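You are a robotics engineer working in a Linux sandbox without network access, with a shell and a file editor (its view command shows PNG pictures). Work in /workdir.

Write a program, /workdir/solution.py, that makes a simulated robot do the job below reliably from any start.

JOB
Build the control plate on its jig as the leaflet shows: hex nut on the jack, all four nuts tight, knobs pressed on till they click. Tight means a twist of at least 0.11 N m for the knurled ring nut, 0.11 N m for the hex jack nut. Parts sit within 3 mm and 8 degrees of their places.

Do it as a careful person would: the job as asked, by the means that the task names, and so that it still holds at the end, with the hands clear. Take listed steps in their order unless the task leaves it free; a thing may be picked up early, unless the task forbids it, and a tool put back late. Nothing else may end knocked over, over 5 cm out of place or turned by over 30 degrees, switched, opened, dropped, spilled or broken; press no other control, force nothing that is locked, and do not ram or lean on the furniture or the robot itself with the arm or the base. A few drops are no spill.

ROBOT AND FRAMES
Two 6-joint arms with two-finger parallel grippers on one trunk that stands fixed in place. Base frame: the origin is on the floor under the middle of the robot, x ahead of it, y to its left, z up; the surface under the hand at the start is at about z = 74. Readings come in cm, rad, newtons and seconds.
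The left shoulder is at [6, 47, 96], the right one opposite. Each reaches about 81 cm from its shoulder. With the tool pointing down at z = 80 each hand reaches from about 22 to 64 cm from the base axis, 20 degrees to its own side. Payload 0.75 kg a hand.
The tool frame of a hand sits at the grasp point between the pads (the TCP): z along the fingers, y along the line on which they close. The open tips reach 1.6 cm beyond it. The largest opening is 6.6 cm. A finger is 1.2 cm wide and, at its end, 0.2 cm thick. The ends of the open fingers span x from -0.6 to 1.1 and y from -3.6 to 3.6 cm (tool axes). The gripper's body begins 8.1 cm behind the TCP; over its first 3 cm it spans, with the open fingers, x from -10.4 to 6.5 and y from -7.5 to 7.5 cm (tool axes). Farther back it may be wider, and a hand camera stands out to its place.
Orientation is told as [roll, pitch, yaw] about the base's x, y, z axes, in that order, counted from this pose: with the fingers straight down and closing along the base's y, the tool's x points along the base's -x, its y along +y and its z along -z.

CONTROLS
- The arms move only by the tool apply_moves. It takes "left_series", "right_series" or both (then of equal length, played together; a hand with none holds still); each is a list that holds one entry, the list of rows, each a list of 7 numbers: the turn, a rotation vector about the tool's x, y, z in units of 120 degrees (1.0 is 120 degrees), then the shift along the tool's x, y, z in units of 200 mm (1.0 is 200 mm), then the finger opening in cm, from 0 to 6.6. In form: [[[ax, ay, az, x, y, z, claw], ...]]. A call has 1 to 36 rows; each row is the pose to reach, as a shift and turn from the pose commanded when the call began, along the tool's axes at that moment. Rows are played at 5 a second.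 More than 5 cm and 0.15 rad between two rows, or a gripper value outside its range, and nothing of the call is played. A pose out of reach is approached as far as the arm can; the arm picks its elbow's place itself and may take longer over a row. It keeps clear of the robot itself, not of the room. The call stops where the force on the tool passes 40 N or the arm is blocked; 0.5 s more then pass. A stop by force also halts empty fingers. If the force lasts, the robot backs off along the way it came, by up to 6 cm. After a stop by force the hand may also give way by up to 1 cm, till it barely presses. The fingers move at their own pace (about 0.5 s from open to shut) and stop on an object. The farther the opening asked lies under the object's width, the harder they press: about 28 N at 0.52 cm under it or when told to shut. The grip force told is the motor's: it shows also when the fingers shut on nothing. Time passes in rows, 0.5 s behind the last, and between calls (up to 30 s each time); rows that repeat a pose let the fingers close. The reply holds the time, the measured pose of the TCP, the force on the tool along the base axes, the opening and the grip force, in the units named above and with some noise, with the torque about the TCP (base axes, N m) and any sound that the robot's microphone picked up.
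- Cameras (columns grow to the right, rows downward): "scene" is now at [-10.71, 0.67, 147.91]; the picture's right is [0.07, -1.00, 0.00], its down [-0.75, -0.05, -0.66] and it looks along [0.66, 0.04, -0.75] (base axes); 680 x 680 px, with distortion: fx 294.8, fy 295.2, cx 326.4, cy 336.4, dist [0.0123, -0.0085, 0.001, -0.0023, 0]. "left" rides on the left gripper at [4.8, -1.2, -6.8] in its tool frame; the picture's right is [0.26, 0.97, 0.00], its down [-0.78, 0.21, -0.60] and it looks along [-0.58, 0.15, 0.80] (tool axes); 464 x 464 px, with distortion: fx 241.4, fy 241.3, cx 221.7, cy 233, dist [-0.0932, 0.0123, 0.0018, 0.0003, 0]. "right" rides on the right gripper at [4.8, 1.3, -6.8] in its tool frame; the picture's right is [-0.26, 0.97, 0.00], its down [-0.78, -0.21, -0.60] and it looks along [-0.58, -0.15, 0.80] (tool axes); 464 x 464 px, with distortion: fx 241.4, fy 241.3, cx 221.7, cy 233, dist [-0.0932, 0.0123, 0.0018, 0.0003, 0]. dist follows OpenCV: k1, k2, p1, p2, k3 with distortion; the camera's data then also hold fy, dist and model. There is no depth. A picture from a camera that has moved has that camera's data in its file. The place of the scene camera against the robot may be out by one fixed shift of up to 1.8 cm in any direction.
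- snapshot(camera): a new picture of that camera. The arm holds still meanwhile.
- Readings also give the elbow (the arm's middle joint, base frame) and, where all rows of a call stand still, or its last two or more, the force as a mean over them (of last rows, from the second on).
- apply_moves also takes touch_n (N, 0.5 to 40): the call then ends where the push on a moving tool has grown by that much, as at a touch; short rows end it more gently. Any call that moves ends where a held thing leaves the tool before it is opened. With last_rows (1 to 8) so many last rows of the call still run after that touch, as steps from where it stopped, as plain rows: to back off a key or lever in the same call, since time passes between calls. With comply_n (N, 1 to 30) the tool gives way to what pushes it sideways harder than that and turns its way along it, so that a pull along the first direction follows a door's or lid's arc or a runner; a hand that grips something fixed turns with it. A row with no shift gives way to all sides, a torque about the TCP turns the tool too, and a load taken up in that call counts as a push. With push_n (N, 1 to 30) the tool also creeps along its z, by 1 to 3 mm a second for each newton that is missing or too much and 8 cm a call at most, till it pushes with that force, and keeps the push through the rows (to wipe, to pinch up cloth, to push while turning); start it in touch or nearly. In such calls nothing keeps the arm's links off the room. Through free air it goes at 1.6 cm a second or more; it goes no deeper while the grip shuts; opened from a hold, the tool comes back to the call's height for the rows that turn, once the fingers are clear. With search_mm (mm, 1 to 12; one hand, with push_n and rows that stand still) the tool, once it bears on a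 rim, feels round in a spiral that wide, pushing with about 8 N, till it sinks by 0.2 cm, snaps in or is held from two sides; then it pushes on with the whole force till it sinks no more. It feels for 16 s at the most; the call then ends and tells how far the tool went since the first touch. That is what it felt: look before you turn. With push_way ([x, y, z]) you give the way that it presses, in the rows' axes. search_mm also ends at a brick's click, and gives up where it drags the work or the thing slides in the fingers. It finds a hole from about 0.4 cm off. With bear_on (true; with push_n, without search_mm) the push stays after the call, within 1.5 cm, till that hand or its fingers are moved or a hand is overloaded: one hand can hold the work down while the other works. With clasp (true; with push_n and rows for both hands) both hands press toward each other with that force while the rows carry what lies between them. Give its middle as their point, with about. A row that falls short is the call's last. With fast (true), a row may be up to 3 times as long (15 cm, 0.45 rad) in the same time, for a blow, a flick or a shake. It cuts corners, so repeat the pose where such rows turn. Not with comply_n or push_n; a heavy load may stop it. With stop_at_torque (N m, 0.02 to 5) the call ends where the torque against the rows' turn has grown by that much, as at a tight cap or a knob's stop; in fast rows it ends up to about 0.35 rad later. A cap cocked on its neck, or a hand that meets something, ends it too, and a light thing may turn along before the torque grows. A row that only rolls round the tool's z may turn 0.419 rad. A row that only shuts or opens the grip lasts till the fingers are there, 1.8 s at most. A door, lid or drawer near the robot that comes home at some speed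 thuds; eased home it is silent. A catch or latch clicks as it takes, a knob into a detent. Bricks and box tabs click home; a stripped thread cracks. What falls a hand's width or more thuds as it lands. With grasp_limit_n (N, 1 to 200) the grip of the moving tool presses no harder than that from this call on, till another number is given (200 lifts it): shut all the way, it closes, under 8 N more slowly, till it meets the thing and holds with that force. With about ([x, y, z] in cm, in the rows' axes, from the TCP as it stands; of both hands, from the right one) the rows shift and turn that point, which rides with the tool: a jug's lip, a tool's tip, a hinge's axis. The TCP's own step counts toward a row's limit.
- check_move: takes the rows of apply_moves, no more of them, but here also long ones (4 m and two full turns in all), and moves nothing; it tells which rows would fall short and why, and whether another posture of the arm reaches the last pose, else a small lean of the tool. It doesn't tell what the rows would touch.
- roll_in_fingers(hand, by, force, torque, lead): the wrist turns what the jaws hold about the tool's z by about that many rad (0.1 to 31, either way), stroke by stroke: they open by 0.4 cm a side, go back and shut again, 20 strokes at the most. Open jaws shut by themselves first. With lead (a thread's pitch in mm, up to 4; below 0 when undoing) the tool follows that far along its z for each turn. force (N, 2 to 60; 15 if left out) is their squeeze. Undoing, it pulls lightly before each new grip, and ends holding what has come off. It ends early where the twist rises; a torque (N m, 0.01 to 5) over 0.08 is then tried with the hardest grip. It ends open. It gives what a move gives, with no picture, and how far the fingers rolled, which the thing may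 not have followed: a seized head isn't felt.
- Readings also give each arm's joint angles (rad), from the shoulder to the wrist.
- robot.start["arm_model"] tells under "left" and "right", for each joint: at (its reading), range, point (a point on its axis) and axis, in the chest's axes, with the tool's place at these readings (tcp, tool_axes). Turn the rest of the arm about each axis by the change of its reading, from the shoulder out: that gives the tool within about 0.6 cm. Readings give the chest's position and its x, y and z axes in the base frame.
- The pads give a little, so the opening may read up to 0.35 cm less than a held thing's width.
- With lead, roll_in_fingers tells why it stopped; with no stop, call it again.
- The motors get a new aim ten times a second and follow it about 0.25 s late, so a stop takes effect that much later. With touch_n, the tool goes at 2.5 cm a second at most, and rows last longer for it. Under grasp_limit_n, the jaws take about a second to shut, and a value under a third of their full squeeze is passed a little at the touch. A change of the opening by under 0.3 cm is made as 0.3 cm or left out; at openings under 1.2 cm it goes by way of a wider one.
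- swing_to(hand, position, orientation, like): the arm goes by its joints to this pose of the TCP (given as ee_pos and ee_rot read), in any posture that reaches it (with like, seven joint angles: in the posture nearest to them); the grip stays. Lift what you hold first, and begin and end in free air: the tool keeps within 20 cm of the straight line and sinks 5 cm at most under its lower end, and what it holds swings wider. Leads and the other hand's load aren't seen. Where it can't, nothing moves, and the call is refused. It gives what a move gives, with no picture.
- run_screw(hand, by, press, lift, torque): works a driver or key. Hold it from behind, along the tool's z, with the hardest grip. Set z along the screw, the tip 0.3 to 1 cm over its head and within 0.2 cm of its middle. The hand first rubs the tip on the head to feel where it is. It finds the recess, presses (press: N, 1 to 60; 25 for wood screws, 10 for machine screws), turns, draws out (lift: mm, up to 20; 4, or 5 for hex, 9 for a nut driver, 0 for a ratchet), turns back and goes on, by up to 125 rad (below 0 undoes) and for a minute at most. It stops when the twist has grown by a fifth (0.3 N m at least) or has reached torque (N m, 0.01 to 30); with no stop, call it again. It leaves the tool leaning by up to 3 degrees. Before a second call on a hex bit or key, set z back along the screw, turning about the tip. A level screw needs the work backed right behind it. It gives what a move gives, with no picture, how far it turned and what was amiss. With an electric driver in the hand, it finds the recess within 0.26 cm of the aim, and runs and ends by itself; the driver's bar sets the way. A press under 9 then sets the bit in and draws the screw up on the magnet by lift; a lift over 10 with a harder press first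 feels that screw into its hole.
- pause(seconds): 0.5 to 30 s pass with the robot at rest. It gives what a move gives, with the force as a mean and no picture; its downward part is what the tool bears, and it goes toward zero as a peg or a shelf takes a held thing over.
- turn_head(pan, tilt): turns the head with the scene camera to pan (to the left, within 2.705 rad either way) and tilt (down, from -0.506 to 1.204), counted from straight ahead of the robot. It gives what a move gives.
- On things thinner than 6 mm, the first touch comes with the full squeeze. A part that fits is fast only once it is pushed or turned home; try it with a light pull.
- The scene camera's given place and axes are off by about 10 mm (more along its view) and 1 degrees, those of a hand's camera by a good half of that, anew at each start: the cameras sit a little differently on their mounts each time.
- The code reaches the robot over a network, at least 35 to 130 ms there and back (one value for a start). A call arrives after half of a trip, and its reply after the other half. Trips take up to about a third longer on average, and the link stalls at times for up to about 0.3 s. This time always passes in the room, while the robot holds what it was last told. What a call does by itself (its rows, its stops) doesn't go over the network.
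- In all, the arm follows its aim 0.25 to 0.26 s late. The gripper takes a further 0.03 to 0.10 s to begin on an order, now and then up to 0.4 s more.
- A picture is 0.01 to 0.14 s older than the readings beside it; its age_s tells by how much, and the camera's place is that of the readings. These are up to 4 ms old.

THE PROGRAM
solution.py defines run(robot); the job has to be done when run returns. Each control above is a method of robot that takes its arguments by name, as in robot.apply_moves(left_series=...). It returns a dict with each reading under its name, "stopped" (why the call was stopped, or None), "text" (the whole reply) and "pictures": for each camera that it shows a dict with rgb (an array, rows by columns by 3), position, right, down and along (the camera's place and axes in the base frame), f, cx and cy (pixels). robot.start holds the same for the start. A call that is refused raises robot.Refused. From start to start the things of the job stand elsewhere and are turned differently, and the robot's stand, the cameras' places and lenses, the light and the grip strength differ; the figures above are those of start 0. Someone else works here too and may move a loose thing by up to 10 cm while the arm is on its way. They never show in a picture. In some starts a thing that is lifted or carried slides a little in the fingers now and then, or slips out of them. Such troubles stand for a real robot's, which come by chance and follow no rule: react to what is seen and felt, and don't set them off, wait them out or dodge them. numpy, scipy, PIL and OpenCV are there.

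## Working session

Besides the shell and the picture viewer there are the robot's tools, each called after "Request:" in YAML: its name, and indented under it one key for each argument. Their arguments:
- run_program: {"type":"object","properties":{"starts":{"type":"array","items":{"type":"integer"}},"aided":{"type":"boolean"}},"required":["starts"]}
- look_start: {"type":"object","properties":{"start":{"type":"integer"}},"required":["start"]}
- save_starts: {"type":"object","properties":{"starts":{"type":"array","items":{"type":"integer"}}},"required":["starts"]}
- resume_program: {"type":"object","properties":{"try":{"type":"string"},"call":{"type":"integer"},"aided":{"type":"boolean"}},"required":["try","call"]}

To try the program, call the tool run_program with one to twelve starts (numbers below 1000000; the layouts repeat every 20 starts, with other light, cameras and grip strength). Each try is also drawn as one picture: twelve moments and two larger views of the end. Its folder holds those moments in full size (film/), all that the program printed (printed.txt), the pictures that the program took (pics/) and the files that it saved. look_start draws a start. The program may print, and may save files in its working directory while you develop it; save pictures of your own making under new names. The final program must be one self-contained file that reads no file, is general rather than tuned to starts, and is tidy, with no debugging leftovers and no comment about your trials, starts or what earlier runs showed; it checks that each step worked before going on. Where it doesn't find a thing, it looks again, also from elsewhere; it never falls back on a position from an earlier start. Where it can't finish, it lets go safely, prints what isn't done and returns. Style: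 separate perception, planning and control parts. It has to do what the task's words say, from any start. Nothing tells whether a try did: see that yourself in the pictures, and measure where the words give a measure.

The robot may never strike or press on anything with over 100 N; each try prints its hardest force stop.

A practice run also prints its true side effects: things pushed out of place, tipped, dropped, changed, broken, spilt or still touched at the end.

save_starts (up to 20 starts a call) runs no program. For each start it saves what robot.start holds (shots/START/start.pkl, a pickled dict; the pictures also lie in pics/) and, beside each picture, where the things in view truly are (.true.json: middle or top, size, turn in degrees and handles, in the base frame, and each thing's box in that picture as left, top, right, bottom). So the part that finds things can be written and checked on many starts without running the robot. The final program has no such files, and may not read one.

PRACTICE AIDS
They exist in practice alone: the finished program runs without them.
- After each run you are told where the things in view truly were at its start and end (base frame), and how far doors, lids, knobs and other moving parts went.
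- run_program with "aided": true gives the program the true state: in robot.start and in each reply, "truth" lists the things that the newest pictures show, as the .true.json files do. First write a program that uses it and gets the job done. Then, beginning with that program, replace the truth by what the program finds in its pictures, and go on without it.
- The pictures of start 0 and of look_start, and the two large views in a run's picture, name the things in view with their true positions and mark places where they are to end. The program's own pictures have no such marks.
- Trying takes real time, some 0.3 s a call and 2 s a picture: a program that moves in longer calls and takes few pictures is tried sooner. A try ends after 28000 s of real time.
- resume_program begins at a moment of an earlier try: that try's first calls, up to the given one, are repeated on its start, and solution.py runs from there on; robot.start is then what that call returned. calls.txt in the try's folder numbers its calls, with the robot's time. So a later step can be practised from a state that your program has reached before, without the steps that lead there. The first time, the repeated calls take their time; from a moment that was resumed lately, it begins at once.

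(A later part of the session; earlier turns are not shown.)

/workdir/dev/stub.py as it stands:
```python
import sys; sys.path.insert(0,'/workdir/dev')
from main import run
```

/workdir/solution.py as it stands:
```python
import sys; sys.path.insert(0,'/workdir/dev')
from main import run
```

Request:
run_program:
  starts: [100,101,102,103,105,106,107,108,110,111,113,115]

```text
start 100: the program ran to its end; ended at 938 s after 541 calls; force stops 0; side effects: none; picture: runs/053_start100/film.png
truly, at the start (base frame, cm): control pot middle [29.2, 15.0, 75.6], turned -15.0 degrees; control pot middle [29.8, -6.3, 75.6], turned 106.0 degrees; control pot middle [49.1, 36.2, 75.6], turned 136.0 degrees; jack socket middle [51.9, 22.1, 75.5], turned 4.0 degrees; bare control plate middle [52.0, 10.0, 75.8], turned -90.0 degrees; brass washer middle [37.3, -6.0, 75.7], turned 95.0 degrees; brass washer middle [41.8, -5.9, 75.7], turned 90.0 degrees; brass washer middle [47.1, -7.5, 74.6], turned 99.0 degrees; brass washer middle [50.6, -5.9, 75.7], turned 90.0 degrees; knurled ring nut middle [37.4, -11.5, 75.8], turned 90.0 degrees; knurled ring nut middle [41.8, -11.5, 75.8], turned 90.0 degrees; knurled ring nut middle [46.2, -11.5, 75.8], turned 90.0 degrees; hex jack nut middle [50.6, -11.5, 75.8], turned 90.0 degrees; cream dome knob middle [27.9, 20.5, 74.9], turned 30.0 degrees; cream dome knob middle [34.7, 24.0, 74.9], turned 161.0 degrees; cream dome knob middle [30.3, 5.9, 74.9], turned 87.0 degrees
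truly, at the end (base frame, cm): control pot middle [29.2, 15.0, 75.6], turned -15.0 degrees; control pot middle [29.8, -6.3, 75.6], turned 106.0 degrees; jack socket middle [26.3, -0.1, 74.8], turned 106.0 degrees; knurled ring nut middle [37.4, -11.5, 75.8], turned 90.0 degrees; knurled ring nut middle [41.8, -11.5, 75.8], turned 90.0 degrees; knurled ring nut middle [46.2, -11.5, 75.8], turned 90.0 degrees; hex jack nut middle [50.6, -11.5, 75.8], turned 90.0 degrees; cream dome knob middle [27.9, 20.5, 74.9], turned 30.0 degrees; cream dome knob middle [34.7, 24.0, 74.9], turned 161.0 degrees; cream dome knob middle [30.3, 5.9, 74.9], turned 87.0 degrees; blue lead middle [33.5, -39.0, 74.2]; yellow lead middle [33.5, -27.5, 74.2]; blue plug middle [44.4, -36.6, 74.5], turned -90.0 degrees; blue plug middle [44.4, -41.4, 74.5], turned -90.0 degrees; yellow plug middle [44.4, -29.9, 74.5], turned -90.0 degrees; yellow plug middle [44.4, -25.1, 74.5], turned -90.0 degrees
Going on after a mishap: dropped on purpose.
FAILED Trouble('the jack keeps going wrong')

start 101: the program ran to its end; ended at 215 s after 138 calls; force stops 0; side effects: none; picture: runs/053_start101/film.png
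truly, at the start (base frame, cm): control pot middle [36.6, -0.8, 75.6], turned -94.0 degrees; control pot middle [34.7, -15.1, 75.6], turned 178.0 degrees; control pot middle [55.3, 8.6, 75.6], turned 27.0 degrees; jack socket middle [34.1, 14.3, 75.5], turned 154.0 degrees; bare control plate middle [57.0, -5.0, 75.8], turned -90.0 degrees; brass washer middle [43.1, -22.5, 74.6], turned 85.0 degrees; brass washer middle [46.8, -20.9, 75.7], turned 90.0 degrees; brass washer middle [51.2, -20.9, 75.7], turned 90.0 degrees; brass washer middle [56.0, -22.7, 74.6], turned 86.0 degrees; knurled ring nut middle [42.4, -26.5, 75.8], turned 90.0 degrees; knurled ring nut middle [46.8, -26.5, 75.8], turned 90.0 degrees; knurled ring nut middle [51.2, -26.5, 75.8], turned 90.0 degrees; hex jack nut middle [55.6, -26.5, 75.8], turned 90.0 degrees; cream dome knob middle [34.2, 21.0, 74.9], turned -122.0 degrees; cream dome knob middle [62.2, -13.6, 74.9], turned -113.0 degrees; cream dome knob middle [49.6, 12.9, 74.9], turned 116.0 degrees
truly, at the end (base frame, cm): control pot middle [44.3, 1.3, 77.4], turned -88.0 degrees; control pot middle [34.7, -15.1, 75.6], turned 178.0 degrees; control pot middle [55.3, 8.6, 75.6], turned 27.0 degrees; jack socket middle [34.1, 14.3, 75.5], turned 154.0 degrees; bare control plate middle [57.0, -5.0, 75.8], turned -90.0 degrees; brass washer middle [43.1, -22.5, 74.6], turned 85.0 degrees; brass washer middle [46.8, -20.9, 75.7], turned 90.0 degrees; brass washer middle [51.2, -20.9, 75.7], turned 90.0 degrees; brass washer middle [56.0, -22.7, 74.6], turned 86.0 degrees; knurled ring nut middle [42.4, -26.5, 75.8], turned 90.0 degrees; knurled ring nut middle [46.8, -26.5, 75.8], turned 90.0 degrees; knurled ring nut middle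 [51.2, -26.5, 75.8], turned 90.0 degrees; hex jack nut middle [55.6, -26.5, 75.8], turned 90.0 degrees; cream dome knob middle [44.9, 1.3, 79.0], turned -118.0 degrees; cream dome knob middle [62.2, -13.6, 74.9], turned -113.0 degrees; cream dome knob middle [36.3, -5.3, 74.9], turned -130.0 degrees
Going on after a mishap: dropped on purpose.

start 102: the program ran to its end; ended at 226 s after 136 calls; force stops 0; side effects: none; picture: runs/053_start102/film.png
truly, at the start (base frame, cm): control pot middle [49.0, 22.1, 75.6], turned 107.0 degrees; control pot middle [39.0, 5.6, 75.6], turned -137.0 degrees; control pot middle [48.6, 15.2, 75.6], turned 93.0 degrees; jack socket middle [42.3, 20.8, 75.5], turned -101.0 degrees; bare control plate middle [62.0, -5.0, 75.8], turned -90.0 degrees; brass washer middle [47.8, -22.1, 75.1], turned 89.0 degrees; brass washer middle [52.2, -22.0, 75.2], turned 95.0 degrees; brass washer middle [56.3, -22.6, 74.6], turned 78.0 degrees; brass washer middle [59.9, -22.6, 74.6], turned 85.0 degrees; knurled ring nut middle [47.4, -26.5, 75.8], turned 90.0 degrees; knurled ring nut middle [51.8, -26.5, 75.8], turned 90.0 degrees; knurled ring nut middle [56.2, -26.5, 75.8], turned 90.0 degrees; hex jack nut middle [60.6, -26.5, 75.8], turned 90.0 degrees; cream dome knob middle [35.1, 12.0, 74.9], turned -56.0 degrees; cream dome knob middle [60.6, 7.8, 74.9], turned -137.0 degrees; cream dome knob middle [58.7, 17.0, 74.9], turned 167.0 degrees
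truly, at the end (base frame, cm): control pot middle [49.0, 22.1, 75.6], turned 107.0 degrees; control pot middle [49.4, 1.3, 77.4], turned -91.0 degrees; control pot middle [48.6, 15.2, 75.6], turned 93.0 degrees; jack socket middle [42.3, 20.8, 75.5], turned -101.0 degrees; bare control plate middle [62.0, -5.0, 75.8], turned -90.0 degrees; brass washer middle [47.8, -22.1, 75.1], turned 89.0 degrees; brass washer middle [52.2, -22.0, 75.2], turned 95.0 degrees; brass washer middle [56.3, -22.6, 74.6], turned 78.0 degrees; brass washer middle [59.9, -22.6, 74.6], turned 85.0 degrees; knurled ring nut middle [47.4, -26.5, 75.8], turned 90.0 degrees; knurled ring nut middle [51.8, -26.5, 75.8], turned 90.0 degrees; knurled ring nut middle [56.2, -26.5, 75.8], turned 90.0 degrees; hex jack nut middle [60.6, -26.5, 75.8], turned 90.0 degrees; cream dome knob middle [35.1, 12.0, 74.9], turned -56.0 degrees; cream dome knob middle [60.6, 7.8, 74.9], turned -137.0 degrees; cream dome knob middle [58.7, 17.0, 74.9], turned 167.0 degrees
truly, parts that move: white box left front ear turns from 90 (shut) to 0 (open) degrees: -0 at the start, -0 to -0 on the way, -0 at the end; white box inner wall turns from 90 (shut) to 0 (open) degrees: 0 at the start, 0 to 0 on the way, 0 at the end; white box wall top turns from 90 (shut) to 0 (open) degrees: -0 at the start, -0 to -0 on the way, -0 at the end
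Going on after a mishap: dropped on purpose.
DONE 136 calls []

start 103: the program ran to its end; ended at 422 s after 235 calls; force stops 0; side effects: none; picture: runs/053_start103/film.png
truly, at the start (base frame, cm): control pot middle [58.0, 23.4, 75.6], turned 89.0 degrees; control pot middle [56.3, 13.0, 75.6], turned -98.0 degrees; control pot middle [45.7, 26.8, 75.6], turned 8.0 degrees; jack socket middle [52.1, -7.0, 75.5], turned 33.0 degrees; bare control plate middle [57.0, 0.0, 75.8], turned -90.0 degrees; brass washer middle [42.4, -15.9, 75.7], turned 90.0 degrees; brass washer middle [47.0, -17.8, 74.6], turned 93.0 degrees; brass washer middle [51.5, -18.1, 74.6], turned 96.0 degrees; brass washer middle [55.6, -15.9, 75.7], turned 90.0 degrees; knurled ring nut middle [42.4, -21.5, 75.8], turned 90.0 degrees; knurled ring nut middle [46.8, -21.5, 75.8], turned 90.0 degrees; knurled ring nut middle [51.2, -21.5, 75.8], turned 90.0 degrees; hex jack nut middle [55.6, -21.5, 75.8], turned 90.0 degrees; cream dome knob middle [59.6, 31.2, 74.9], turned -120.0 degrees; cream dome knob middle [37.0, 13.0, 74.9], turned -109.0 degrees; cream dome knob middle [51.8, 1.5, 74.9], turned -2.0 degrees
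truly, at the end (base frame, cm): control pot middle [58.0, 23.4, 75.6], turned 89.0 degrees; control pot middle [56.3, 13.0, 75.6], turned -98.0 degrees; control pot middle [45.7, 26.8, 75.6], turned 8.0 degrees; jack socket middle [45.0, -6.3, 76.3], turned 90.0 degrees; bare control plate middle [57.0, 0.0, 75.8], turned -90.0 degrees; brass washer middle [42.4, -15.9, 75.7], turned 90.0 degrees; brass washer middle [47.0, -17.8, 74.6], turned 93.0 degrees; brass washer middle [51.5, -18.1, 74.6], turned 96.0 degrees; brass washer middle [55.6, -15.9, 75.7], turned 90.0 degrees; knurled ring nut middle [42.4, -21.5, 75.8], turned 90.0 degrees; knurled ring nut middle [46.8, -21.5, 75.8], turned 90.0 degrees; knurled ring nut middle [51.2, -21.5, 75.8], turned 90.0 degrees; hex jack nut middle [55.6, -21.5, 75.8], turned 90.0 degrees; cream dome knob middle [59.6, 31.2, 74.9], turned -120.0 degrees; cream dome knob middle [37.0, 13.0, 74.9], turned -109.0 degrees; cream dome knob middle [51.8, 1.5, 74.9], turned -2.0 degrees
Going on after a mishap: dropped on purpose.
DONE 235 calls []

start 105: the program ran to its end; ended at 192 s after 119 calls; force stops 0; side effects: none; picture: runs/053_start105/film.png
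truly, at the start (base frame, cm): control pot middle [43.0, 10.6, 75.6], turned -76.0 degrees; control pot middle [45.6, -11.7, 75.6], turned 96.0 degrees; control pot middle [48.0, 3.9, 75.6], turned -167.0 degrees; jack socket middle [46.8, -16.7, 75.5], turned 35.0 degrees; bare control plate middle [52.0, -10.0, 75.8], turned -90.0 degrees; brass washer middle [37.4, -25.9, 75.7], turned 90.0 degrees; brass washer middle [41.8, -25.9, 75.7], turned 90.0 degrees; brass washer middle [46.2, -25.9, 75.7], turned 90.0 degrees; brass washer middle [50.6, -25.9, 75.7], turned 90.0 degrees; knurled ring nut middle [37.4, -31.5, 75.8], turned 90.0 degrees; knurled ring nut middle [41.8, -31.5, 75.8], turned 90.0 degrees; knurled ring nut middle [46.2, -31.5, 75.8], turned 90.0 degrees; hex jack nut middle [50.6, -31.5, 75.8], turned 90.0 degrees; cream dome knob middle [44.4, 18.9, 74.9], turned 32.0 degrees; cream dome knob middle [32.0, -7.0, 74.9], turned 24.0 degrees; cream dome knob middle [47.2, -5.8, 74.9], turned -28.0 degrees
truly, at the end (base frame, cm): control pot middle [43.0, 10.6, 75.6], turned -76.0 degrees; control pot middle [39.4, -3.7, 77.4], turned -90.0 degrees; control pot middle [48.0, 3.9, 75.6], turned -167.0 degrees; jack socket middle [46.8, -16.7, 75.5], turned 35.0 degrees; bare control plate middle [52.0, -10.0, 75.8], turned -90.0 degrees; brass washer middle [37.4, -25.9, 75.7], turned 90.0 degrees; brass washer middle [41.8, -25.9, 75.7], turned 90.0 degrees; brass washer middle [46.2, -25.9, 75.7], turned 90.0 degrees; brass washer middle [50.6, -25.9, 75.7], turned 90.0 degrees; knurled ring nut middle [37.4, -31.5, 75.8], turned 90.0 degrees; knurled ring nut middle [41.8, -31.5, 75.8], turned 90.0 degrees; knurled ring nut middle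 [46.2, -31.5, 75.8], turned 90.0 degrees; hex jack nut middle [50.6, -31.5, 75.8], turned 90.0 degrees; cream dome knob middle [44.4, 18.9, 74.9], turned 32.0 degrees; cream dome knob middle [32.0, -7.0, 74.9], turned 24.0 degrees; cream dome knob middle [47.2, -5.8, 74.9], turned -28.0 degrees
Going on after a mishap: dropped on purpose.
DONE 119 calls []

start 106: the program ran to its end; ended at 1960 s after 907 calls; force stops 0; side effects: cp jack on the floor; picture: runs/053_start106/film.png
truly, at the start (base frame, cm): control pot middle [31.7, 24.4, 75.6], turned -170.0 degrees; control pot middle [33.5, 10.1, 75.6], turned -15.0 degrees; control pot middle [33.7, 33.5, 75.6], turned -82.0 degrees; jack socket middle [28.9, 12.9, 75.5], turned 168.0 degrees; bare control plate middle [57.0, 10.0, 75.8], turned -90.0 degrees; brass washer middle [42.2, -7.8, 74.6], turned 91.0 degrees; brass washer middle [47.6, -7.5, 74.6], turned 84.0 degrees; brass washer middle [51.2, -5.9, 75.7], turned 90.0 degrees; brass washer middle [55.6, -7.1, 75.2], turned 111.0 degrees; knurled ring nut middle [42.4, -11.5, 75.8], turned 90.0 degrees; knurled ring nut middle [46.8, -11.5, 75.8], turned 90.0 degrees; knurled ring nut middle [51.2, -11.5, 75.8], turned 90.0 degrees; hex jack nut middle [55.6, -11.5, 75.8], turned 90.0 degrees; cream dome knob middle [51.5, 29.2, 74.9], turned 65.0 degrees; cream dome knob middle [55.4, 41.3, 74.9], turned 134.0 degrees; cream dome knob middle [36.8, 17.6, 74.9], turned -152.0 degrees
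truly, at the end (base frame, cm): control pot middle [31.7, 24.4, 75.6], turned -170.0 degrees; control pot middle [33.5, 10.1, 75.6], turned -15.0 degrees; control pot middle [33.7, 33.5, 75.6], turned -82.0 degrees; bare control plate middle [57.0, 10.0, 75.8], turned -90.0 degrees; brass washer middle [42.2, -7.8, 74.6], turned 91.0 degrees; brass washer middle [47.6, -7.5, 74.6], turned 84.0 degrees; brass washer middle [51.2, -5.9, 75.7], turned 90.0 degrees; brass washer middle [55.6, -7.1, 75.2], turned 111.0 degrees; knurled ring nut middle [42.4, -11.5, 75.8], turned 90.0 degrees; knurled ring nut middle [46.8, -11.5, 75.8], turned 90.0 degrees; knurled ring nut middle [51.2, -11.5, 75.8], turned 90.0 degrees; hex jack nut middle [55.6, -11.5, 75.8], turned 90.0 degrees; cream dome knob middle [51.5, 29.2, 74.9], turned 65.0 degrees; cream dome knob middle [55.4, 41.3, 74.9], turned 134.0 degrees; cream dome knob middle [36.8, 17.6, 74.9], turned -152.0 degrees; blue lead middle [38.5, -39.0, 74.2]
Going on after a mishap: dropped on purpose.
Going on after a mishap: no jack is to be found.
Going on after a mishap: no jack is to be found.
Going on after a mishap: no jack is to be found.
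FAILED Trouble('the jack keeps going wrong')

start 107: the program ran to its end; ended at 199 s after 139 calls; force stops 0; side effects: none; picture: runs/053_start107/film.png
truly, at the start (base frame, cm): control pot middle [46.7, 29.7, 75.6], turned 108.0 degrees; control pot middle [25.2, 3.6, 75.6], turned -125.0 degrees; control pot middle [34.4, 19.5, 75.6], turned -157.0 degrees; jack socket middle [53.9, -6.4, 75.5], turned 50.0 degrees; bare control plate middle [52.0, 5.0, 75.8], turned -90.0 degrees; brass washer middle [37.1, -12.7, 74.6], turned 100.0 degrees; brass washer middle [41.8, -10.9, 75.7], turned 90.0 degrees; brass washer middle [46.3, -12.9, 74.6], turned 99.0 degrees; brass washer middle [50.8, -12.8, 74.6], turned 86.0 degrees; knurled ring nut middle [37.4, -16.5, 75.8], turned 90.0 degrees; knurled ring nut middle [41.8, -16.5, 75.8], turned 90.0 degrees; knurled ring nut middle [46.2, -16.5, 75.8], turned 90.0 degrees; hex jack nut middle [50.6, -16.5, 75.8], turned 90.0 degrees; cream dome knob middle [45.3, 20.6, 74.9], turned -91.0 degrees; cream dome knob middle [45.0, -3.4, 74.9], turned -111.0 degrees; cream dome knob middle [25.7, 31.1, 74.9], turned 62.0 degrees
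truly, at the end (base frame, cm): control pot middle [46.7, 29.7, 75.6], turned 108.0 degrees; control pot middle [39.3, 11.3, 77.4], turned -90.0 degrees; control pot middle [34.4, 19.5, 75.6], turned -157.0 degrees; jack socket middle [53.9, -6.4, 75.5], turned 50.0 degrees; bare control plate middle [52.0, 5.0, 75.8], turned -90.0 degrees; brass washer middle [37.1, -12.7, 74.6], turned 100.0 degrees; brass washer middle [41.8, -10.9, 75.7], turned 90.0 degrees; brass washer middle [46.3, -12.9, 74.6], turned 99.0 degrees; brass washer middle [50.8, -12.8, 74.6], turned 86.0 degrees; knurled ring nut middle [37.4, -16.5, 75.8], turned 90.0 degrees; knurled ring nut middle [41.8, -16.5, 75.8], turned 90.0 degrees; knurled ring nut middle [46.2, -16.5, 75.8], turned 90.0 degrees; hex jack nut middle [50.6, -16.5, 75.8], turned 90.0 degrees; cream dome knob middle [33.2, -6.4, 74.9], turned 37.0 degrees; cream dome knob middle [45.0, -3.4, 74.9], turned -111.0 degrees; cream dome knob middle [40.0, 11.3, 79.0], turned 61.0 degrees
Going on after a mishap: dropped on purpose.

start 108: the program ran to its end; ended at 196 s after 129 calls; force stops 0; side effects: none; picture: runs/053_start108/film.png
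truly, at the start (base frame, cm): control pot middle [43.6, 20.7, 75.6], turned 143.0 degrees; control pot middle [52.9, 25.6, 75.6], turned 137.0 degrees; control pot middle [31.5, -0.1, 75.6], turned -11.0 degrees; jack socket middle [52.2, -9.6, 75.5], turned -145.0 degrees; bare control plate middle [57.0, 0.0, 75.8], turned -90.0 degrees; brass washer middle [42.4, -15.9, 75.7], turned 90.0 degrees; brass washer middle [46.8, -15.9, 75.7], turned 90.0 degrees; brass washer middle [51.2, -15.9, 75.7], turned 90.0 degrees; brass washer middle [54.9, -17.4, 74.6], turned 87.0 degrees; knurled ring nut middle [42.4, -21.5, 75.8], turned 90.0 degrees; knurled ring nut middle [46.8, -21.5, 75.8], turned 90.0 degrees; knurled ring nut middle [51.2, -21.5, 75.8], turned 90.0 degrees; hex jack nut middle [55.6, -21.5, 75.8], turned 90.0 degrees; cream dome knob middle [33.4, 10.0, 74.9], turned 61.0 degrees; cream dome knob middle [36.3, 25.4, 74.9], turned 176.0 degrees; cream dome knob middle [52.0, 14.4, 74.9], turned 95.0 degrees
truly, at the end (base frame, cm): control pot middle [43.6, 20.7, 75.6], turned 143.0 degrees; control pot middle [52.9, 25.6, 75.6], turned 137.0 degrees; control pot middle [44.3, 6.3, 77.4], turned -90.0 degrees; jack socket middle [52.2, -9.6, 75.5], turned -145.0 degrees; bare control plate middle [57.0, 0.0, 75.8], turned -90.0 degrees; brass washer middle [42.4, -15.9, 75.7], turned 90.0 degrees; brass washer middle [46.8, -15.9, 75.7], turned 90.0 degrees; brass washer middle [51.2, -15.9, 75.7], turned 90.0 degrees; brass washer middle [54.9, -17.4, 74.6], turned 87.0 degrees; knurled ring nut middle [42.4, -21.5, 75.8], turned 90.0 degrees; knurled ring nut middle [46.8, -21.5, 75.8], turned 90.0 degrees; knurled ring nut middle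 [51.2, -21.5, 75.8], turned 90.0 degrees; hex jack nut middle [55.6, -21.5, 75.8], turned 90.0 degrees; cream dome knob middle [33.4, 10.0, 74.9], turned 61.0 degrees; cream dome knob middle [36.3, 25.4, 74.9], turned 176.0 degrees; cream dome knob middle [52.0, 14.4, 74.9], turned 95.0 degrees
truly, parts that move: white box left front ear turns from 90 (shut) to 0 (open) degrees: -0 at the start, -0 to -0 on the way, -0 at the end; white box inner wall turns from 90 (shut) to 0 (open) degrees: 0 at the start, 0 to 0 on the way, 0 at the end; white box wall top turns from 90 (shut) to 0 (open) degrees: -0 at the start, -0 to -0 on the way, -0 at the end
Going on after a mishap: dropped on purpose.
DONE 129 calls []

start 110: the program ran to its end; ended at 236 s after 156 calls; force stops 0; side effects: none; picture: runs/053_start110/film.png
truly, at the start (base frame, cm): control pot middle [32.8, -8.3, 75.6], turned 84.0 degrees; control pot middle [41.7, 28.1, 75.6], turned 20.0 degrees; control pot middle [31.3, 16.9, 75.6], turned -82.0 degrees; jack socket middle [37.6, 9.4, 75.5], turned -31.0 degrees; bare control plate middle [57.0, 10.0, 75.8], turned -90.0 degrees; brass washer middle [42.4, -6.0, 75.7], turned 91.0 degrees; brass washer middle [46.8, -5.9, 75.7], turned 90.0 degrees; brass washer middle [51.2, -5.9, 75.7], turned 90.0 degrees; brass washer middle [55.9, -7.4, 74.6], turned 92.0 degrees; knurled ring nut middle [42.4, -11.5, 75.8], turned 90.0 degrees; knurled ring nut middle [46.8, -11.5, 75.8], turned 90.0 degrees; knurled ring nut middle [51.2, -11.5, 75.8], turned 90.0 degrees; hex jack nut middle [55.6, -11.5, 75.8], turned 90.0 degrees; cream dome knob middle [51.0, 18.0, 74.9], turned -151.0 degrees; cream dome knob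 middle [51.0, 25.5, 74.9], turned -108.0 degrees; cream dome knob middle [54.3, 29.6, 74.9], turned -92.0 degrees
truly, at the end (base frame, cm): control pot middle [32.8, -8.3, 75.6], turned 83.0 degrees; control pot middle [41.7, 28.1, 75.6], turned 20.0 degrees; control pot middle [44.4, 16.3, 77.4], turned -89.0 degrees; jack socket middle [37.6, 9.4, 75.5], turned -31.0 degrees; bare control plate middle [57.0, 10.0, 75.8], turned -90.0 degrees; brass washer middle [42.4, -6.0, 75.7], turned 91.0 degrees; brass washer middle [51.2, -5.9, 75.7], turned 90.0 degrees; brass washer middle [55.9, -7.4, 74.6], turned 92.0 degrees; knurled ring nut middle [42.4, -11.5, 75.8], turned 90.0 degrees; knurled ring nut middle [46.8, -11.5, 75.8], turned 90.0 degrees; knurled ring nut middle [51.2, -11.5, 75.8], turned 90.0 degrees; hex jack nut middle [55.6, -11.5, 75.8], turned 90.0 degrees; cream dome knob middle [35.6, -6.9, 74.9], turned 142.0 degrees; cream dome knob middle [45.0, 16.3, 79.0], turned -106.0 degrees; cream dome knob middle [58.7, 22.3, 74.9], turned -92.0 degrees; blue lead middle [38.5, -39.0, 74.2]
Going on after a mishap: the knob is no longer where it was.
Going on after a mishap: dropped on purpose.

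start 111: the program ran to its end; ended at 181 s after 119 calls; force stops 0; side effects: none; picture: runs/053_start111/film.png
truly, at the start (base frame, cm): control pot middle [31.0, 9.4, 75.6], turned 172.0 degrees; control pot middle [32.2, -7.0, 75.6], turned -114.0 degrees; control pot middle [26.3, -8.2, 75.6], turned -40.0 degrees; jack socket middle [55.7, -23.7, 75.5], turned -148.0 degrees; bare control plate middle [52.0, -10.0, 75.8], turned -90.0 degrees; brass washer middle [37.4, -25.9, 75.7], turned 90.0 degrees; brass washer middle [41.8, -25.9, 75.7], turned 90.0 degrees; brass washer middle [46.2, -25.9, 75.7], turned 90.0 degrees; brass washer middle [50.2, -27.3, 74.6], turned 81.0 degrees; knurled ring nut middle [37.4, -31.5, 75.8], turned 90.0 degrees; knurled ring nut middle [41.8, -31.5, 75.8], turned 90.0 degrees; knurled ring nut middle [46.2, -31.5, 75.8], turned 90.0 degrees; hex jack nut middle [50.6, -31.5, 75.8], turned 90.0 degrees; cream dome knob middle [49.9, 12.4, 74.9], turned -112.0 degrees; cream dome knob middle [25.2, 11.2, 74.9], turned 136.0 degrees; cream dome knob middle [28.0, 15.8, 74.9], turned -97.0 degrees
truly, at the end (base frame, cm): control pot middle [31.0, 9.4, 75.6], turned 172.0 degrees; control pot middle [31.2, 3.7, 75.6], turned -33.0 degrees; control pot middle [39.4, -3.7, 77.4], turned -91.0 degrees; jack socket middle [55.7, -23.7, 75.5], turned -148.0 degrees; bare control plate middle [52.0, -10.0, 75.8], turned -90.0 degrees; brass washer middle [37.4, -25.9, 75.7], turned 90.0 degrees; brass washer middle [41.8, -25.9, 75.7], turned 90.0 degrees; brass washer middle [46.2, -25.9, 75.7], turned 90.0 degrees; brass washer middle [50.2, -27.3, 74.6], turned 81.0 degrees; knurled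 ring nut middle [37.4, -31.5, 75.8], turned 90.0 degrees; knurled ring nut middle [41.8, -31.5, 75.8], turned 90.0 degrees; knurled ring nut middle [46.2, -31.5, 75.8], turned 90.0 degrees; hex jack nut middle [50.6, -31.5, 75.8], turned 90.0 degrees; cream dome knob middle [49.9, 12.4, 74.9], turned -112.0 degrees; cream dome knob middle [25.2, 11.2, 74.9], turned 136.0 degrees; cream dome knob middle [28.0, 15.8, 74.9], turned -97.0 degrees
Going on after a mishap: dropped on purpose.
DONE 119 calls []

start 113: the program ran to its end; ended at 195 s after 133 calls; force stops 0; side effects: none; picture: runs/053_start113/film.png
truly, at the start (base frame, cm): control pot middle [28.1, -5.9, 75.6], turned -86.0 degrees; control pot middle [45.5, 36.0, 75.6], turned 156.0 degrees; control pot middle [34.0, 21.1, 75.6], turned 9.0 degrees; jack socket middle [27.1, 5.6, 75.5], turned 153.0 degrees; bare control plate middle [52.0, 5.0, 75.8], turned -90.0 degrees; brass washer middle [36.9, -12.4, 74.6], turned 102.0 degrees; brass washer middle [42.1, -12.6, 74.6], turned 95.0 degrees; brass washer middle [46.2, -10.9, 75.7], turned 90.0 degrees; brass washer middle [50.6, -10.9, 75.7], turned 90.0 degrees; knurled ring nut middle [37.4, -16.5, 75.8], turned 90.0 degrees; knurled ring nut middle [41.8, -16.5, 75.8], turned 90.0 degrees; knurled ring nut middle [46.2, -16.5, 75.8], turned 90.0 degrees; hex jack nut middle [50.6, -16.5, 75.8], turned 90.0 degrees; cream dome knob middle [46.0, 4.9, 74.9], turned 9.0 degrees; cream dome knob middle [26.6, 20.3, 74.9], turned -54.0 degrees; cream dome knob middle [32.8, 7.9, 74.9], turned 123.0 degrees
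truly, at the end (base frame, cm): control pot middle [28.1, -5.9, 75.6], turned -86.0 degrees; control pot middle [45.5, 36.0, 75.6], turned 156.0 degrees; control pot middle [39.3, 11.3, 77.4], turned -90.0 degrees; jack socket middle [27.1, 5.6, 75.5], turned 153.0 degrees; bare control plate middle [52.0, 5.0, 75.8], turned -90.0 degrees; brass washer middle [36.9, -12.4, 74.6], turned 102.0 degrees; brass washer middle [46.2, -10.9, 75.7], turned 90.0 degrees; brass washer middle [50.6, -10.9, 75.7], turned 90.0 degrees; knurled ring nut middle [37.4, -16.5, 75.8], turned 90.0 degrees; knurled ring nut middle [41.8, -16.5, 75.8], turned 90.0 degrees; knurled ring nut middle [46.2, -16.5, 75.8], turned 90.0 degrees; hex jack nut middle [50.6, -16.5, 75.8], turned 90.0 degrees; cream dome knob middle [46.0, 4.9, 74.9], turned 9.0 degrees; cream dome knob middle [26.6, 20.3, 74.9], turned -54.0 degrees; cream dome knob middle [40.0, 11.3, 79.0], turned -149.0 degrees; yellow lead middle [33.5, -32.5, 74.2]
Going on after a mishap: dropped on purpose.

start 115: the program ran to its end; ended at 334 s after 192 calls; force stops 0; side effects: none; picture: runs/053_start115/film.png
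truly, at the start (base frame, cm): control pot middle [32.2, 4.2, 75.6], turned -60.0 degrees; control pot middle [28.6, -13.4, 75.6], turned -144.0 degrees; control pot middle [34.3, -6.5, 75.6], turned 109.0 degrees; jack socket middle [34.2, 20.1, 75.5], turned 22.0 degrees; bare control plate middle [52.0, -10.0, 75.8], turned -90.0 degrees; brass washer middle [37.4, -25.9, 75.7], turned 90.0 degrees; brass washer middle [41.8, -25.9, 75.7], turned 90.0 degrees; brass washer middle [46.2, -25.9, 75.7], turned 90.0 degrees; brass washer middle [50.6, -25.9, 75.7], turned 90.0 degrees; knurled ring nut middle [37.4, -31.5, 75.8], turned 90.0 degrees; knurled ring nut middle [41.8, -31.5, 75.8], turned 90.0 degrees; knurled ring nut middle [46.2, -31.5, 75.8], turned 90.0 degrees; hex jack nut middle [50.6, -31.5, 75.8], turned 90.0 degrees; cream dome knob middle [31.4, -0.3, 74.9], turned -91.0 degrees; cream dome knob middle [39.6, 9.7, 74.9], turned -68.0 degrees; cream dome knob middle [25.0, 5.8, 74.9], turned -26.0 degrees
truly, at the end (base frame, cm): control pot middle [32.2, 4.2, 75.6], turned -60.0 degrees; control pot middle [28.6, -13.4, 75.6], turned -144.0 degrees; control pot middle [34.3, -6.5, 75.6], turned 109.0 degrees; jack socket middle [40.0, -16.3, 76.3], turned -90.0 degrees; bare control plate middle [52.0, -10.0, 75.8], turned -90.0 degrees; brass washer middle [37.4, -25.9, 75.7], turned 90.0 degrees; brass washer middle [41.8, -25.9, 75.7], turned 90.0 degrees; brass washer middle [46.2, -25.9, 75.7], turned 90.0 degrees; brass washer middle [50.6, -25.9, 75.7], turned 90.0 degrees; knurled ring nut middle [37.4, -31.5, 75.8], turned 90.0 degrees; knurled ring nut middle [41.8, -31.5, 75.8], turned 90.0 degrees; knurled ring nut middle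 [46.2, -31.5, 75.8], turned 90.0 degrees; hex jack nut middle [50.6, -31.5, 75.8], turned 90.0 degrees; cream dome knob middle [31.4, -0.3, 74.9], turned -91.0 degrees; cream dome knob middle [39.6, 9.7, 74.9], turned -68.0 degrees; cream dome knob middle [25.0, 5.8, 74.9], turned -26.0 degrees
truly, parts that move: white box inner wall turns from 90 (shut) to 0 (open) degrees: 0 at the start, 0 to 0 on the way, 0 at the end; white box left front ear turns from 90 (shut) to 0 (open) degrees: -0 at the start, -0 to -0 on the way, -0 at the end; white box wall top turns from 90 (shut) to 0 (open) degrees: -0 at the start, -0 to -0 on the way, -0 at the end; white box front wall turns from 90 (shut) to 0 (open) degrees: -0 at the start, -0 to -0 on the way, -0 at the end
Going on after a mishap: dropped on purpose.
DONE 192 calls []
```

```bash
cd /workdir && cp final.py solution.py; for s in 100 103 115; do echo == $s; sed -n '/DROPPING/,$p' runs/053_start$s/log.txt | grep -v "station\|glide\|sink\|TEXT" | cut -c1-170 | head -64; done
```

```text
== 100
[75] DROPPING jack [-10.411  -8.433   3.485] 20.737
[77] TROUBLE dropped on purpose
[81] found [-10.92   -7.597   0.   ] []
[83] found [-10.92   -7.597   0.   ] []
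[86] found [-10.92   -7.597   0.   ] []
[86] odd jack [ -5.02  -10.997   0.55 ] 1.016
[86] odd jack [-19.72   -9.497   1.3  ] 0.842
[86] odd jack [-19.72   -6.797   1.3  ] 0.827
[95] fallen jack 0.965 0.706 [ -5.474 -11.259   0.753] 89.990
[95] TASK fetch jack -6.300 t 163.300 cpu 33 real 206
[95] plan jack inf left [ -4.303 -10.244   0.753] 89.990 False True [ 0.   -6.3   0.78]
[102] fallen jack 0.964 0.703 [ -5.472 -11.272   0.745] 91.070
[102] plan jack inf left [ -4.296 -10.263   0.774] 91.070 False True [ 0.   -6.3   0.78]
[104] seen jack 0.741 [-0.037 -0.015  0.023 -0.034  0.001  0.001]
[112] grip [0.07  0.075 0.033] 0.750 22.400 [ -6.421 -12.205   0.417]
[113] held jack 0.746 0.746 [-0.037  0.006 -0.126  0.007 -0.005 -0.001]
[116] held jack 0.828 0.828 [-0.006  0.015 -0.002  0.004  0.002 -0.002]
[118] held jack 0.744 0.744 [-0.015  0.017  0.006  0.005  0.006 -0.001]
[131] put jack 0.313 [-15.429  -9.131  -0.   ]
[135] found [-15.889  -9.323   0.   ] []
[137] found [-15.889  -9.323   0.   ] []
[140] found [-15.889  -9.323   0.   ] []
[140] odd jack [-16.289  -8.823   1.3  ] 1.019
[140] odd jack [-19.889   3.477   1.3  ] 0.570
[140] odd jack [-19.889   0.477   1.3  ] 0.564
[147] fallen jack 0.939 0.783 [-16.585  -8.733   0.821] 91.689
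[147] TASK fetch jack -6.300 t 250.100 cpu 50 real 295
[147] plan jack inf left [-15.177  -9.38    0.866] 91.689 False True [ 0.   -6.3   0.78]
[154] fallen jack 0.945 0.756 [-16.582  -8.73    0.794] 91.847
[154] plan jack inf left [-15.171  -9.371   0.844] 91.847 False True [ 0.   -6.3   0.78]
[163] dragged [3.218 0.    0.   ] [-16.049  -9.001   1.639] [-1.9  3.6 14.6]
[168] found [-13.363  -8.73    0.   ] []
[170] found [-13.363  -8.73    0.   ] []
[173] found [-13.363  -8.73    0.   ] []
[173] odd jack [-16.163  -8.83    0.9  ] 1.019
[173] odd jack [-19.763 -13.33    1.3  ] 0.676
[173] odd jack [-19.763   1.97    1.3  ] 0.621
[180] fallen jack 0.936 0.771 [-16.547  -8.804   0.862] 91.693
[180] TASK fetch jack -6.300 t 310.300 cpu 67 real 351
[180] plan jack inf left [-15.139  -9.45    0.908] 91.693 False True [ 0.   -6.3   0.78]
[187] fallen jack 0.941 0.784 [-16.556  -8.81    0.829] 91.502
[187] plan jack inf left [-15.148  -9.457   0.87 ] 91.502 False True [ 0.   -6.3   0.78]
[193] dragged [3.218 0.    0.   ] [-15.309  -9.353   1.629] [-0.9  2.3  6.8]
[198] found [-13.338  -8.81    0.   ] []
[200] found [-13.338  -8.81    0.   ] []
[203] found [-13.338  -8.81    0.   ] []
[203] odd jack [-15.238  -9.21    1.3  ] 1.019
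[203] odd jack [-19.738 -13.11    1.3  ] 0.652
[203] odd jack [-19.738   3.99    1.3  ] 0.599
[210] fallen jack 0.936 0.742 [-15.737  -9.097   0.85 ] 91.901
[210] TASK fetch jack -6.300 t 371.600 cpu 84 real 404
[210] plan jack inf left [-14.341  -9.768   0.902] 91.901 False True [ 0.   -6.3   0.78]
[217] fallen jack 0.935 0.775 [-15.726  -9.088   0.833] 91.488
[217] plan jack inf left [-14.327  -9.754   0.873] 91.488 False True [ 0.   -6.3   0.78]
[222] seen jack 0.807 [ 0.055  0.054 -0.052  0.042 -0.013 -0.004]
[228] grip [ 0.01  -0.072  0.133] 0.750 22.700 [-17.156  -8.227   0.443]
[229] held jack 0.789 0.823 [-0.059  0.148 -0.208  0.059  0.047  0.006]
[232] held jack 0.807 0.807 [-0.01  -0.009 -0.018 -0.01  -0.02   0.002]
[234] held jack 0.806 0.806 [-0.005 -0.    -0.004  0.005  0.008 -0.001]
[242] put jack 0.275 [-12.718  -9.321  -0.001]
[246] found [-13.8    -8.854   0.   ] []
[248] found [-13.8    -8.854   0.   ] []
[251] found [-13.8    -8.854   0.   ] []
[251] odd jack [-13.6    -8.654   1.3  ] 1.018
== 103
[71] DROPPING jack [-10.188  -0.621   3.269] 25.737
[73] TROUBLE dropped on purpose
[77] found [-11.241  -1.311   0.   ] []
[79] found [-11.241  -1.311   0.   ] []
[82] found [-11.241  -1.311   0.   ] []
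[82] odd jack [-5.641  1.289  0.2  ] 1.015
[82] odd jack [-19.741 -11.611   1.3  ] 0.722
[82] odd jack [-19.741  -0.511   1.3  ] 0.721
[91] fallen jack 0.923 0.725 [-5.518  0.932  0.77 ] 89.268
[91] TASK fetch jack -6.300 t 160.300 cpu 35 real 214
[91] plan jack inf left [-6.843  1.737  0.75 ] 89.268 False True [ 0.   -6.3   0.78]
[98] fallen jack 0.928 0.706 [-5.522  0.933  0.743] 89.687
[98] plan jack inf left [-6.846  1.739  0.734] 89.687 False True [ 0.   -6.3   0.78]
[100] seen jack 0.707 [-0.013 -0.002  0.029 -0.017 -0.021  0.012]
[106] grip [ 0.055 -0.017  0.04 ] 0.730 24.900 [-3.931  0.517  0.698]
[107] held jack 0.656 0.656 [-0.024 -0.01  -0.074 -0.01   0.034 -0.001]
[110] held jack 0.723 0.723 [ 0.003  0.002 -0.002 -0.001  0.007  0.001]
[112] held jack 0.737 0.737 [ 0.048  0.009  0.01   0.001 -0.014  0.   ]
[122] put jack 0.269 [-10.035   0.217   0.   ]
[124] found [-8.773  0.043  0.   ] []
[126] found [-8.773  0.043  0.   ] []
[129] found [-8.773  0.043  0.   ] []
[129] odd jack [-8.573 -0.357  0.9  ] 1.018
[129] odd jack [-19.973  -0.057   1.3  ] 0.964
[129] odd jack [-19.973  -6.957   1.3  ] 0.949
[138] fallen jack 0.922 0.763 [-8.243 -0.685  0.733] 89.528
[138] TASK fetch jack -6.300 t 244.700 cpu 52 real 296
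[138] plan jack 8.776 right [-9.567  0.121  0.721] 45.503 False True [ 0.   -6.3   0.78]
[145] fallen jack 0.921 0.749 [-8.245 -0.7    0.725] 89.549
[145] plan jack 8.783 right [-9.571  0.103  0.713] 45.514 False True [ 0.   -6.3   0.78]
[147] seen jack 0.777 [-0.017 -0.021 -0.004  0.041  0.021 -0.013]
[157] grip [-0.049 -0.017 -0.096] 0.730 25.200 [-7.177 -1.379  0.339]
[158] held jack 0.723 0.723 [ 0.014  0.087 -0.08   0.046 -0.005 -0.01 ]
[161] held jack 0.723 0.760 [-0.056  0.022  0.034 -0.009 -0.021 -0.028]
[163] held jack 0.755 0.755 [ 0.031 -0.006  0.017 -0.    -0.022 -0.007]
[173] put jack 0.784 [-10.036   0.375  -0.001]
[173] TASK fetch jack -6.300 t 304.900 cpu 59 real 344
[173] plan jack 0.000 right [-10.036   0.375  -0.001] 0.031 False True [ 0.   -6.3   0.78]
[175] found [-10.037   0.375   0.   ] [('jack', [-10.0, 0.3, 0.0], 150, 0, 0.78)]
[184] fallen jack 0.912 0.728 [-10.033   0.351   1.541] 0.342
[184] plan jack 0.001 right [-10.034   0.341  -0.009] 0.342 False True [ 0.   -6.3   0.78]
[189] seen jack 0.722 [-0.026  0.009 -0.001  0.    -0.    -0.008]
[195] grip [ 0.031 -0.085  0.124] 0.730 25.800 [-10.157   0.414   2.334]
[196] held jack 0.702 0.740 [ 0.129  0.131 -0.02   0.016 -0.035 -0.106]
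[199] held jack 0.695 0.695 [-0.011  0.007  0.006  0.001  0.006 -0.013]
[209] wiggled [-0.051 -0.053 -0.024]
[213] sight jack -6.300 seated 1.000 4.008 0.684 [ 0.051 -6.286  0.75 ] 1.125 0.226
[217] sight plate 0 missing 0.054 61.445 0.345 [0.05  0.082 3.343] 4.934 -0.135
[219] sight plate 0 missing 0.088 49.853 0.331 [0.101 0.056 2.955] 0.410 0.250
[219] INSPECTED plate 0 missing
[221] sight pot 6.300 missing 0.211 6.218 0.233 [-0.155  6.425  1.609] 0.639 7.865
[223] sight pot 6.300 missing 0.232 6.168 0.271 [-0.19   6.32   1.589] 0.397 0.715
[223] INSPECTED pot 6.300 missing
[225] sight pot 2.100 missing 0.213 6.340 0.278 [-0.148  2.217  1.634] 0.657 -0.365
[227] sight pot 2.100 missing 0.242 6.264 0.320 [-0.138  2.099  1.555] 0.698 1.541
[227] INSPECTED pot 2.100 missing
[231] sight pot -2.100 missing 0.191 6.285 0.257 [-0.132 -2.217  1.607] 0.579 -2.814
[233] sight pot -2.100 missing 0.025 6.058 0.235 [-0.025 -2.292  1.624] 0.932 -6.303
[233] INSPECTED pot -2.100 missing
[235] DONE
== 115
[76] DROPPING jack [-13.093  21.638   3.421] 20.137
[78] TROUBLE dropped on purpose
[82] found [-13.619  22.366   0.   ] []
[84] found [-13.619  22.366   0.   ] []
[87] found [-13.619  22.366   0.   ] []
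[87] odd jack [-5.319 33.366  1.3  ] 0.969
[87] odd jack [-5.019 21.666  0.9  ] 0.963
[87] odd jack [-3.219 33.666  0.2  ] 0.948
[94] fallen jack 0.983 0.319 [-4.217 33.967  1.099] 93.777
[101] fallen jack 0.934 0.683 [-4.996 21.857  0.758] 91.098
[101] TASK fetch jack -6.300 t 179.100 cpu 38 real 228
[101] plan jack 9.986 left [-3.453 21.71   0.788] 46.100 False False [-15.   10.5   0. ]
[108] fallen jack 0.939 0.674 [-4.971 21.867  0.76 ] 91.922
[108] plan jack 10.501 left [-3.428 21.719  0.811] 47.632 False False [-15.   10.5   0. ]
[111] seen jack 0.739 [-0.005  0.041 -0.004  0.051  0.035  0.018]
[116] grip [ 0.036 -0.123  0.055] 0.700 33.000 [-6.357 22.114  0.323]
[117] held jack 0.485 0.602 [ 0.498  0.121 -0.434  0.077 -0.055 -0.024]
[120] held jack 0.779 0.779 [ 0.016 -0.006  0.029  0.007 -0.003 -0.002]
[122] held jack 0.755 0.803 [ 0.233 -0.012 -0.3    0.021  0.015 -0.008]
[124] held jack 0.815 0.815 [-0.004 -0.007  0.001 -0.002  0.003  0.   ]
[133] put jack 0.263 [-11.84   20.747  -0.   ]
[135] found [-12.999  20.635   0.   ] [('jack', [-11.4, 20.8, -0.0], -11, 0, 0.77)]
[135] TASK fetch jack -6.300 t 237.600 cpu 46 real 281
[135] plan jack 0.641 right [-11.431  20.839  -0.   ] 11.984 False True [ 0.   -6.3   0.78]
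[139] found [-11.431  20.84    0.   ] [('knob', [-15.0, 15.9, -0.0], 1, 0, 0.84), ('jack', [-11.5, 20.8, -0.0], -12, 0, 0.72), ('pot', [-7.3, 14.5, 0.0], 30, 0, 0.63)]
[148] fallen jack 0.911 0.690 [-11.445  20.837   1.498] 0.458
[148] plan jack 0.643 right [-11.441  20.825  -0.052] 11.644 False True [ 0.   -6.3   0.78]
[152] seen jack 0.664 [-0.038  0.011  0.001  0.001  0.001 -0.015]
[156] grip [ 0.064 -0.071 -0.051] 0.740 33.000 [-11.476  21.156   2.511]
[157] held jack 0.691 0.691 [ 0.022  0.018  0.02   0.012 -0.007  0.001]
[160] held jack 0.636 0.636 [-0.017 -0.013  0.011  0.001  0.001  0.009]
[174] sight jack -6.300 seated 0.998 4.236 0.587 [ 0.035 -6.266  0.769] 0.837 0.881
[176] sight plate 0 missing 0.008 57.877 0.299 [-0.079 -0.059  3.502] 3.986 2.081
[178] sight plate 0 missing 0.161 53.924 0.244 [0.061 0.093 3.057] 3.611 -1.562
[178] INSPECTED plate 0 missing
[180] sight pot 6.300 missing 0.210 6.247 0.265 [-0.132  6.193  1.592] 0.988 -3.251
[182] sight pot 6.300 missing 0.139 5.922 0.210 [-0.035  6.103  1.735] 5.137 -1.762
[182] INSPECTED pot 6.300 missing
[184] sight pot 2.100 missing 0.221 6.442 0.269 [-0.133  1.956  1.615] 1.371 2.526
[186] sight pot 2.100 missing 0.167 5.959 0.180 [-0.004  2.034  1.771] 1.312 6.728
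[186] INSPECTED pot 2.100 missing
[188] sight pot -2.100 missing 0.073 6.445 0.275 [-0.162 -2.246  1.678] 1.436 -2.195
[190] sight pot -2.100 missing 0.042 6.102 0.157 [-0.017 -2.184  1.722] 0.868 -7.509
[190] INSPECTED pot -2.100 missing
[192] DONE
```

```bash
cd /workdir && cp dev/opts.py dev/opts_drop.py; cat > dev/opts.py <<'E'
from harness import *
import main
def stop(s,task,step,job): return time.time()-main.T0>110*60
def before(s,job): pass
def after(s,job): pass
E
cp dev/stub.py solution.py
```

```text
(no output)
```

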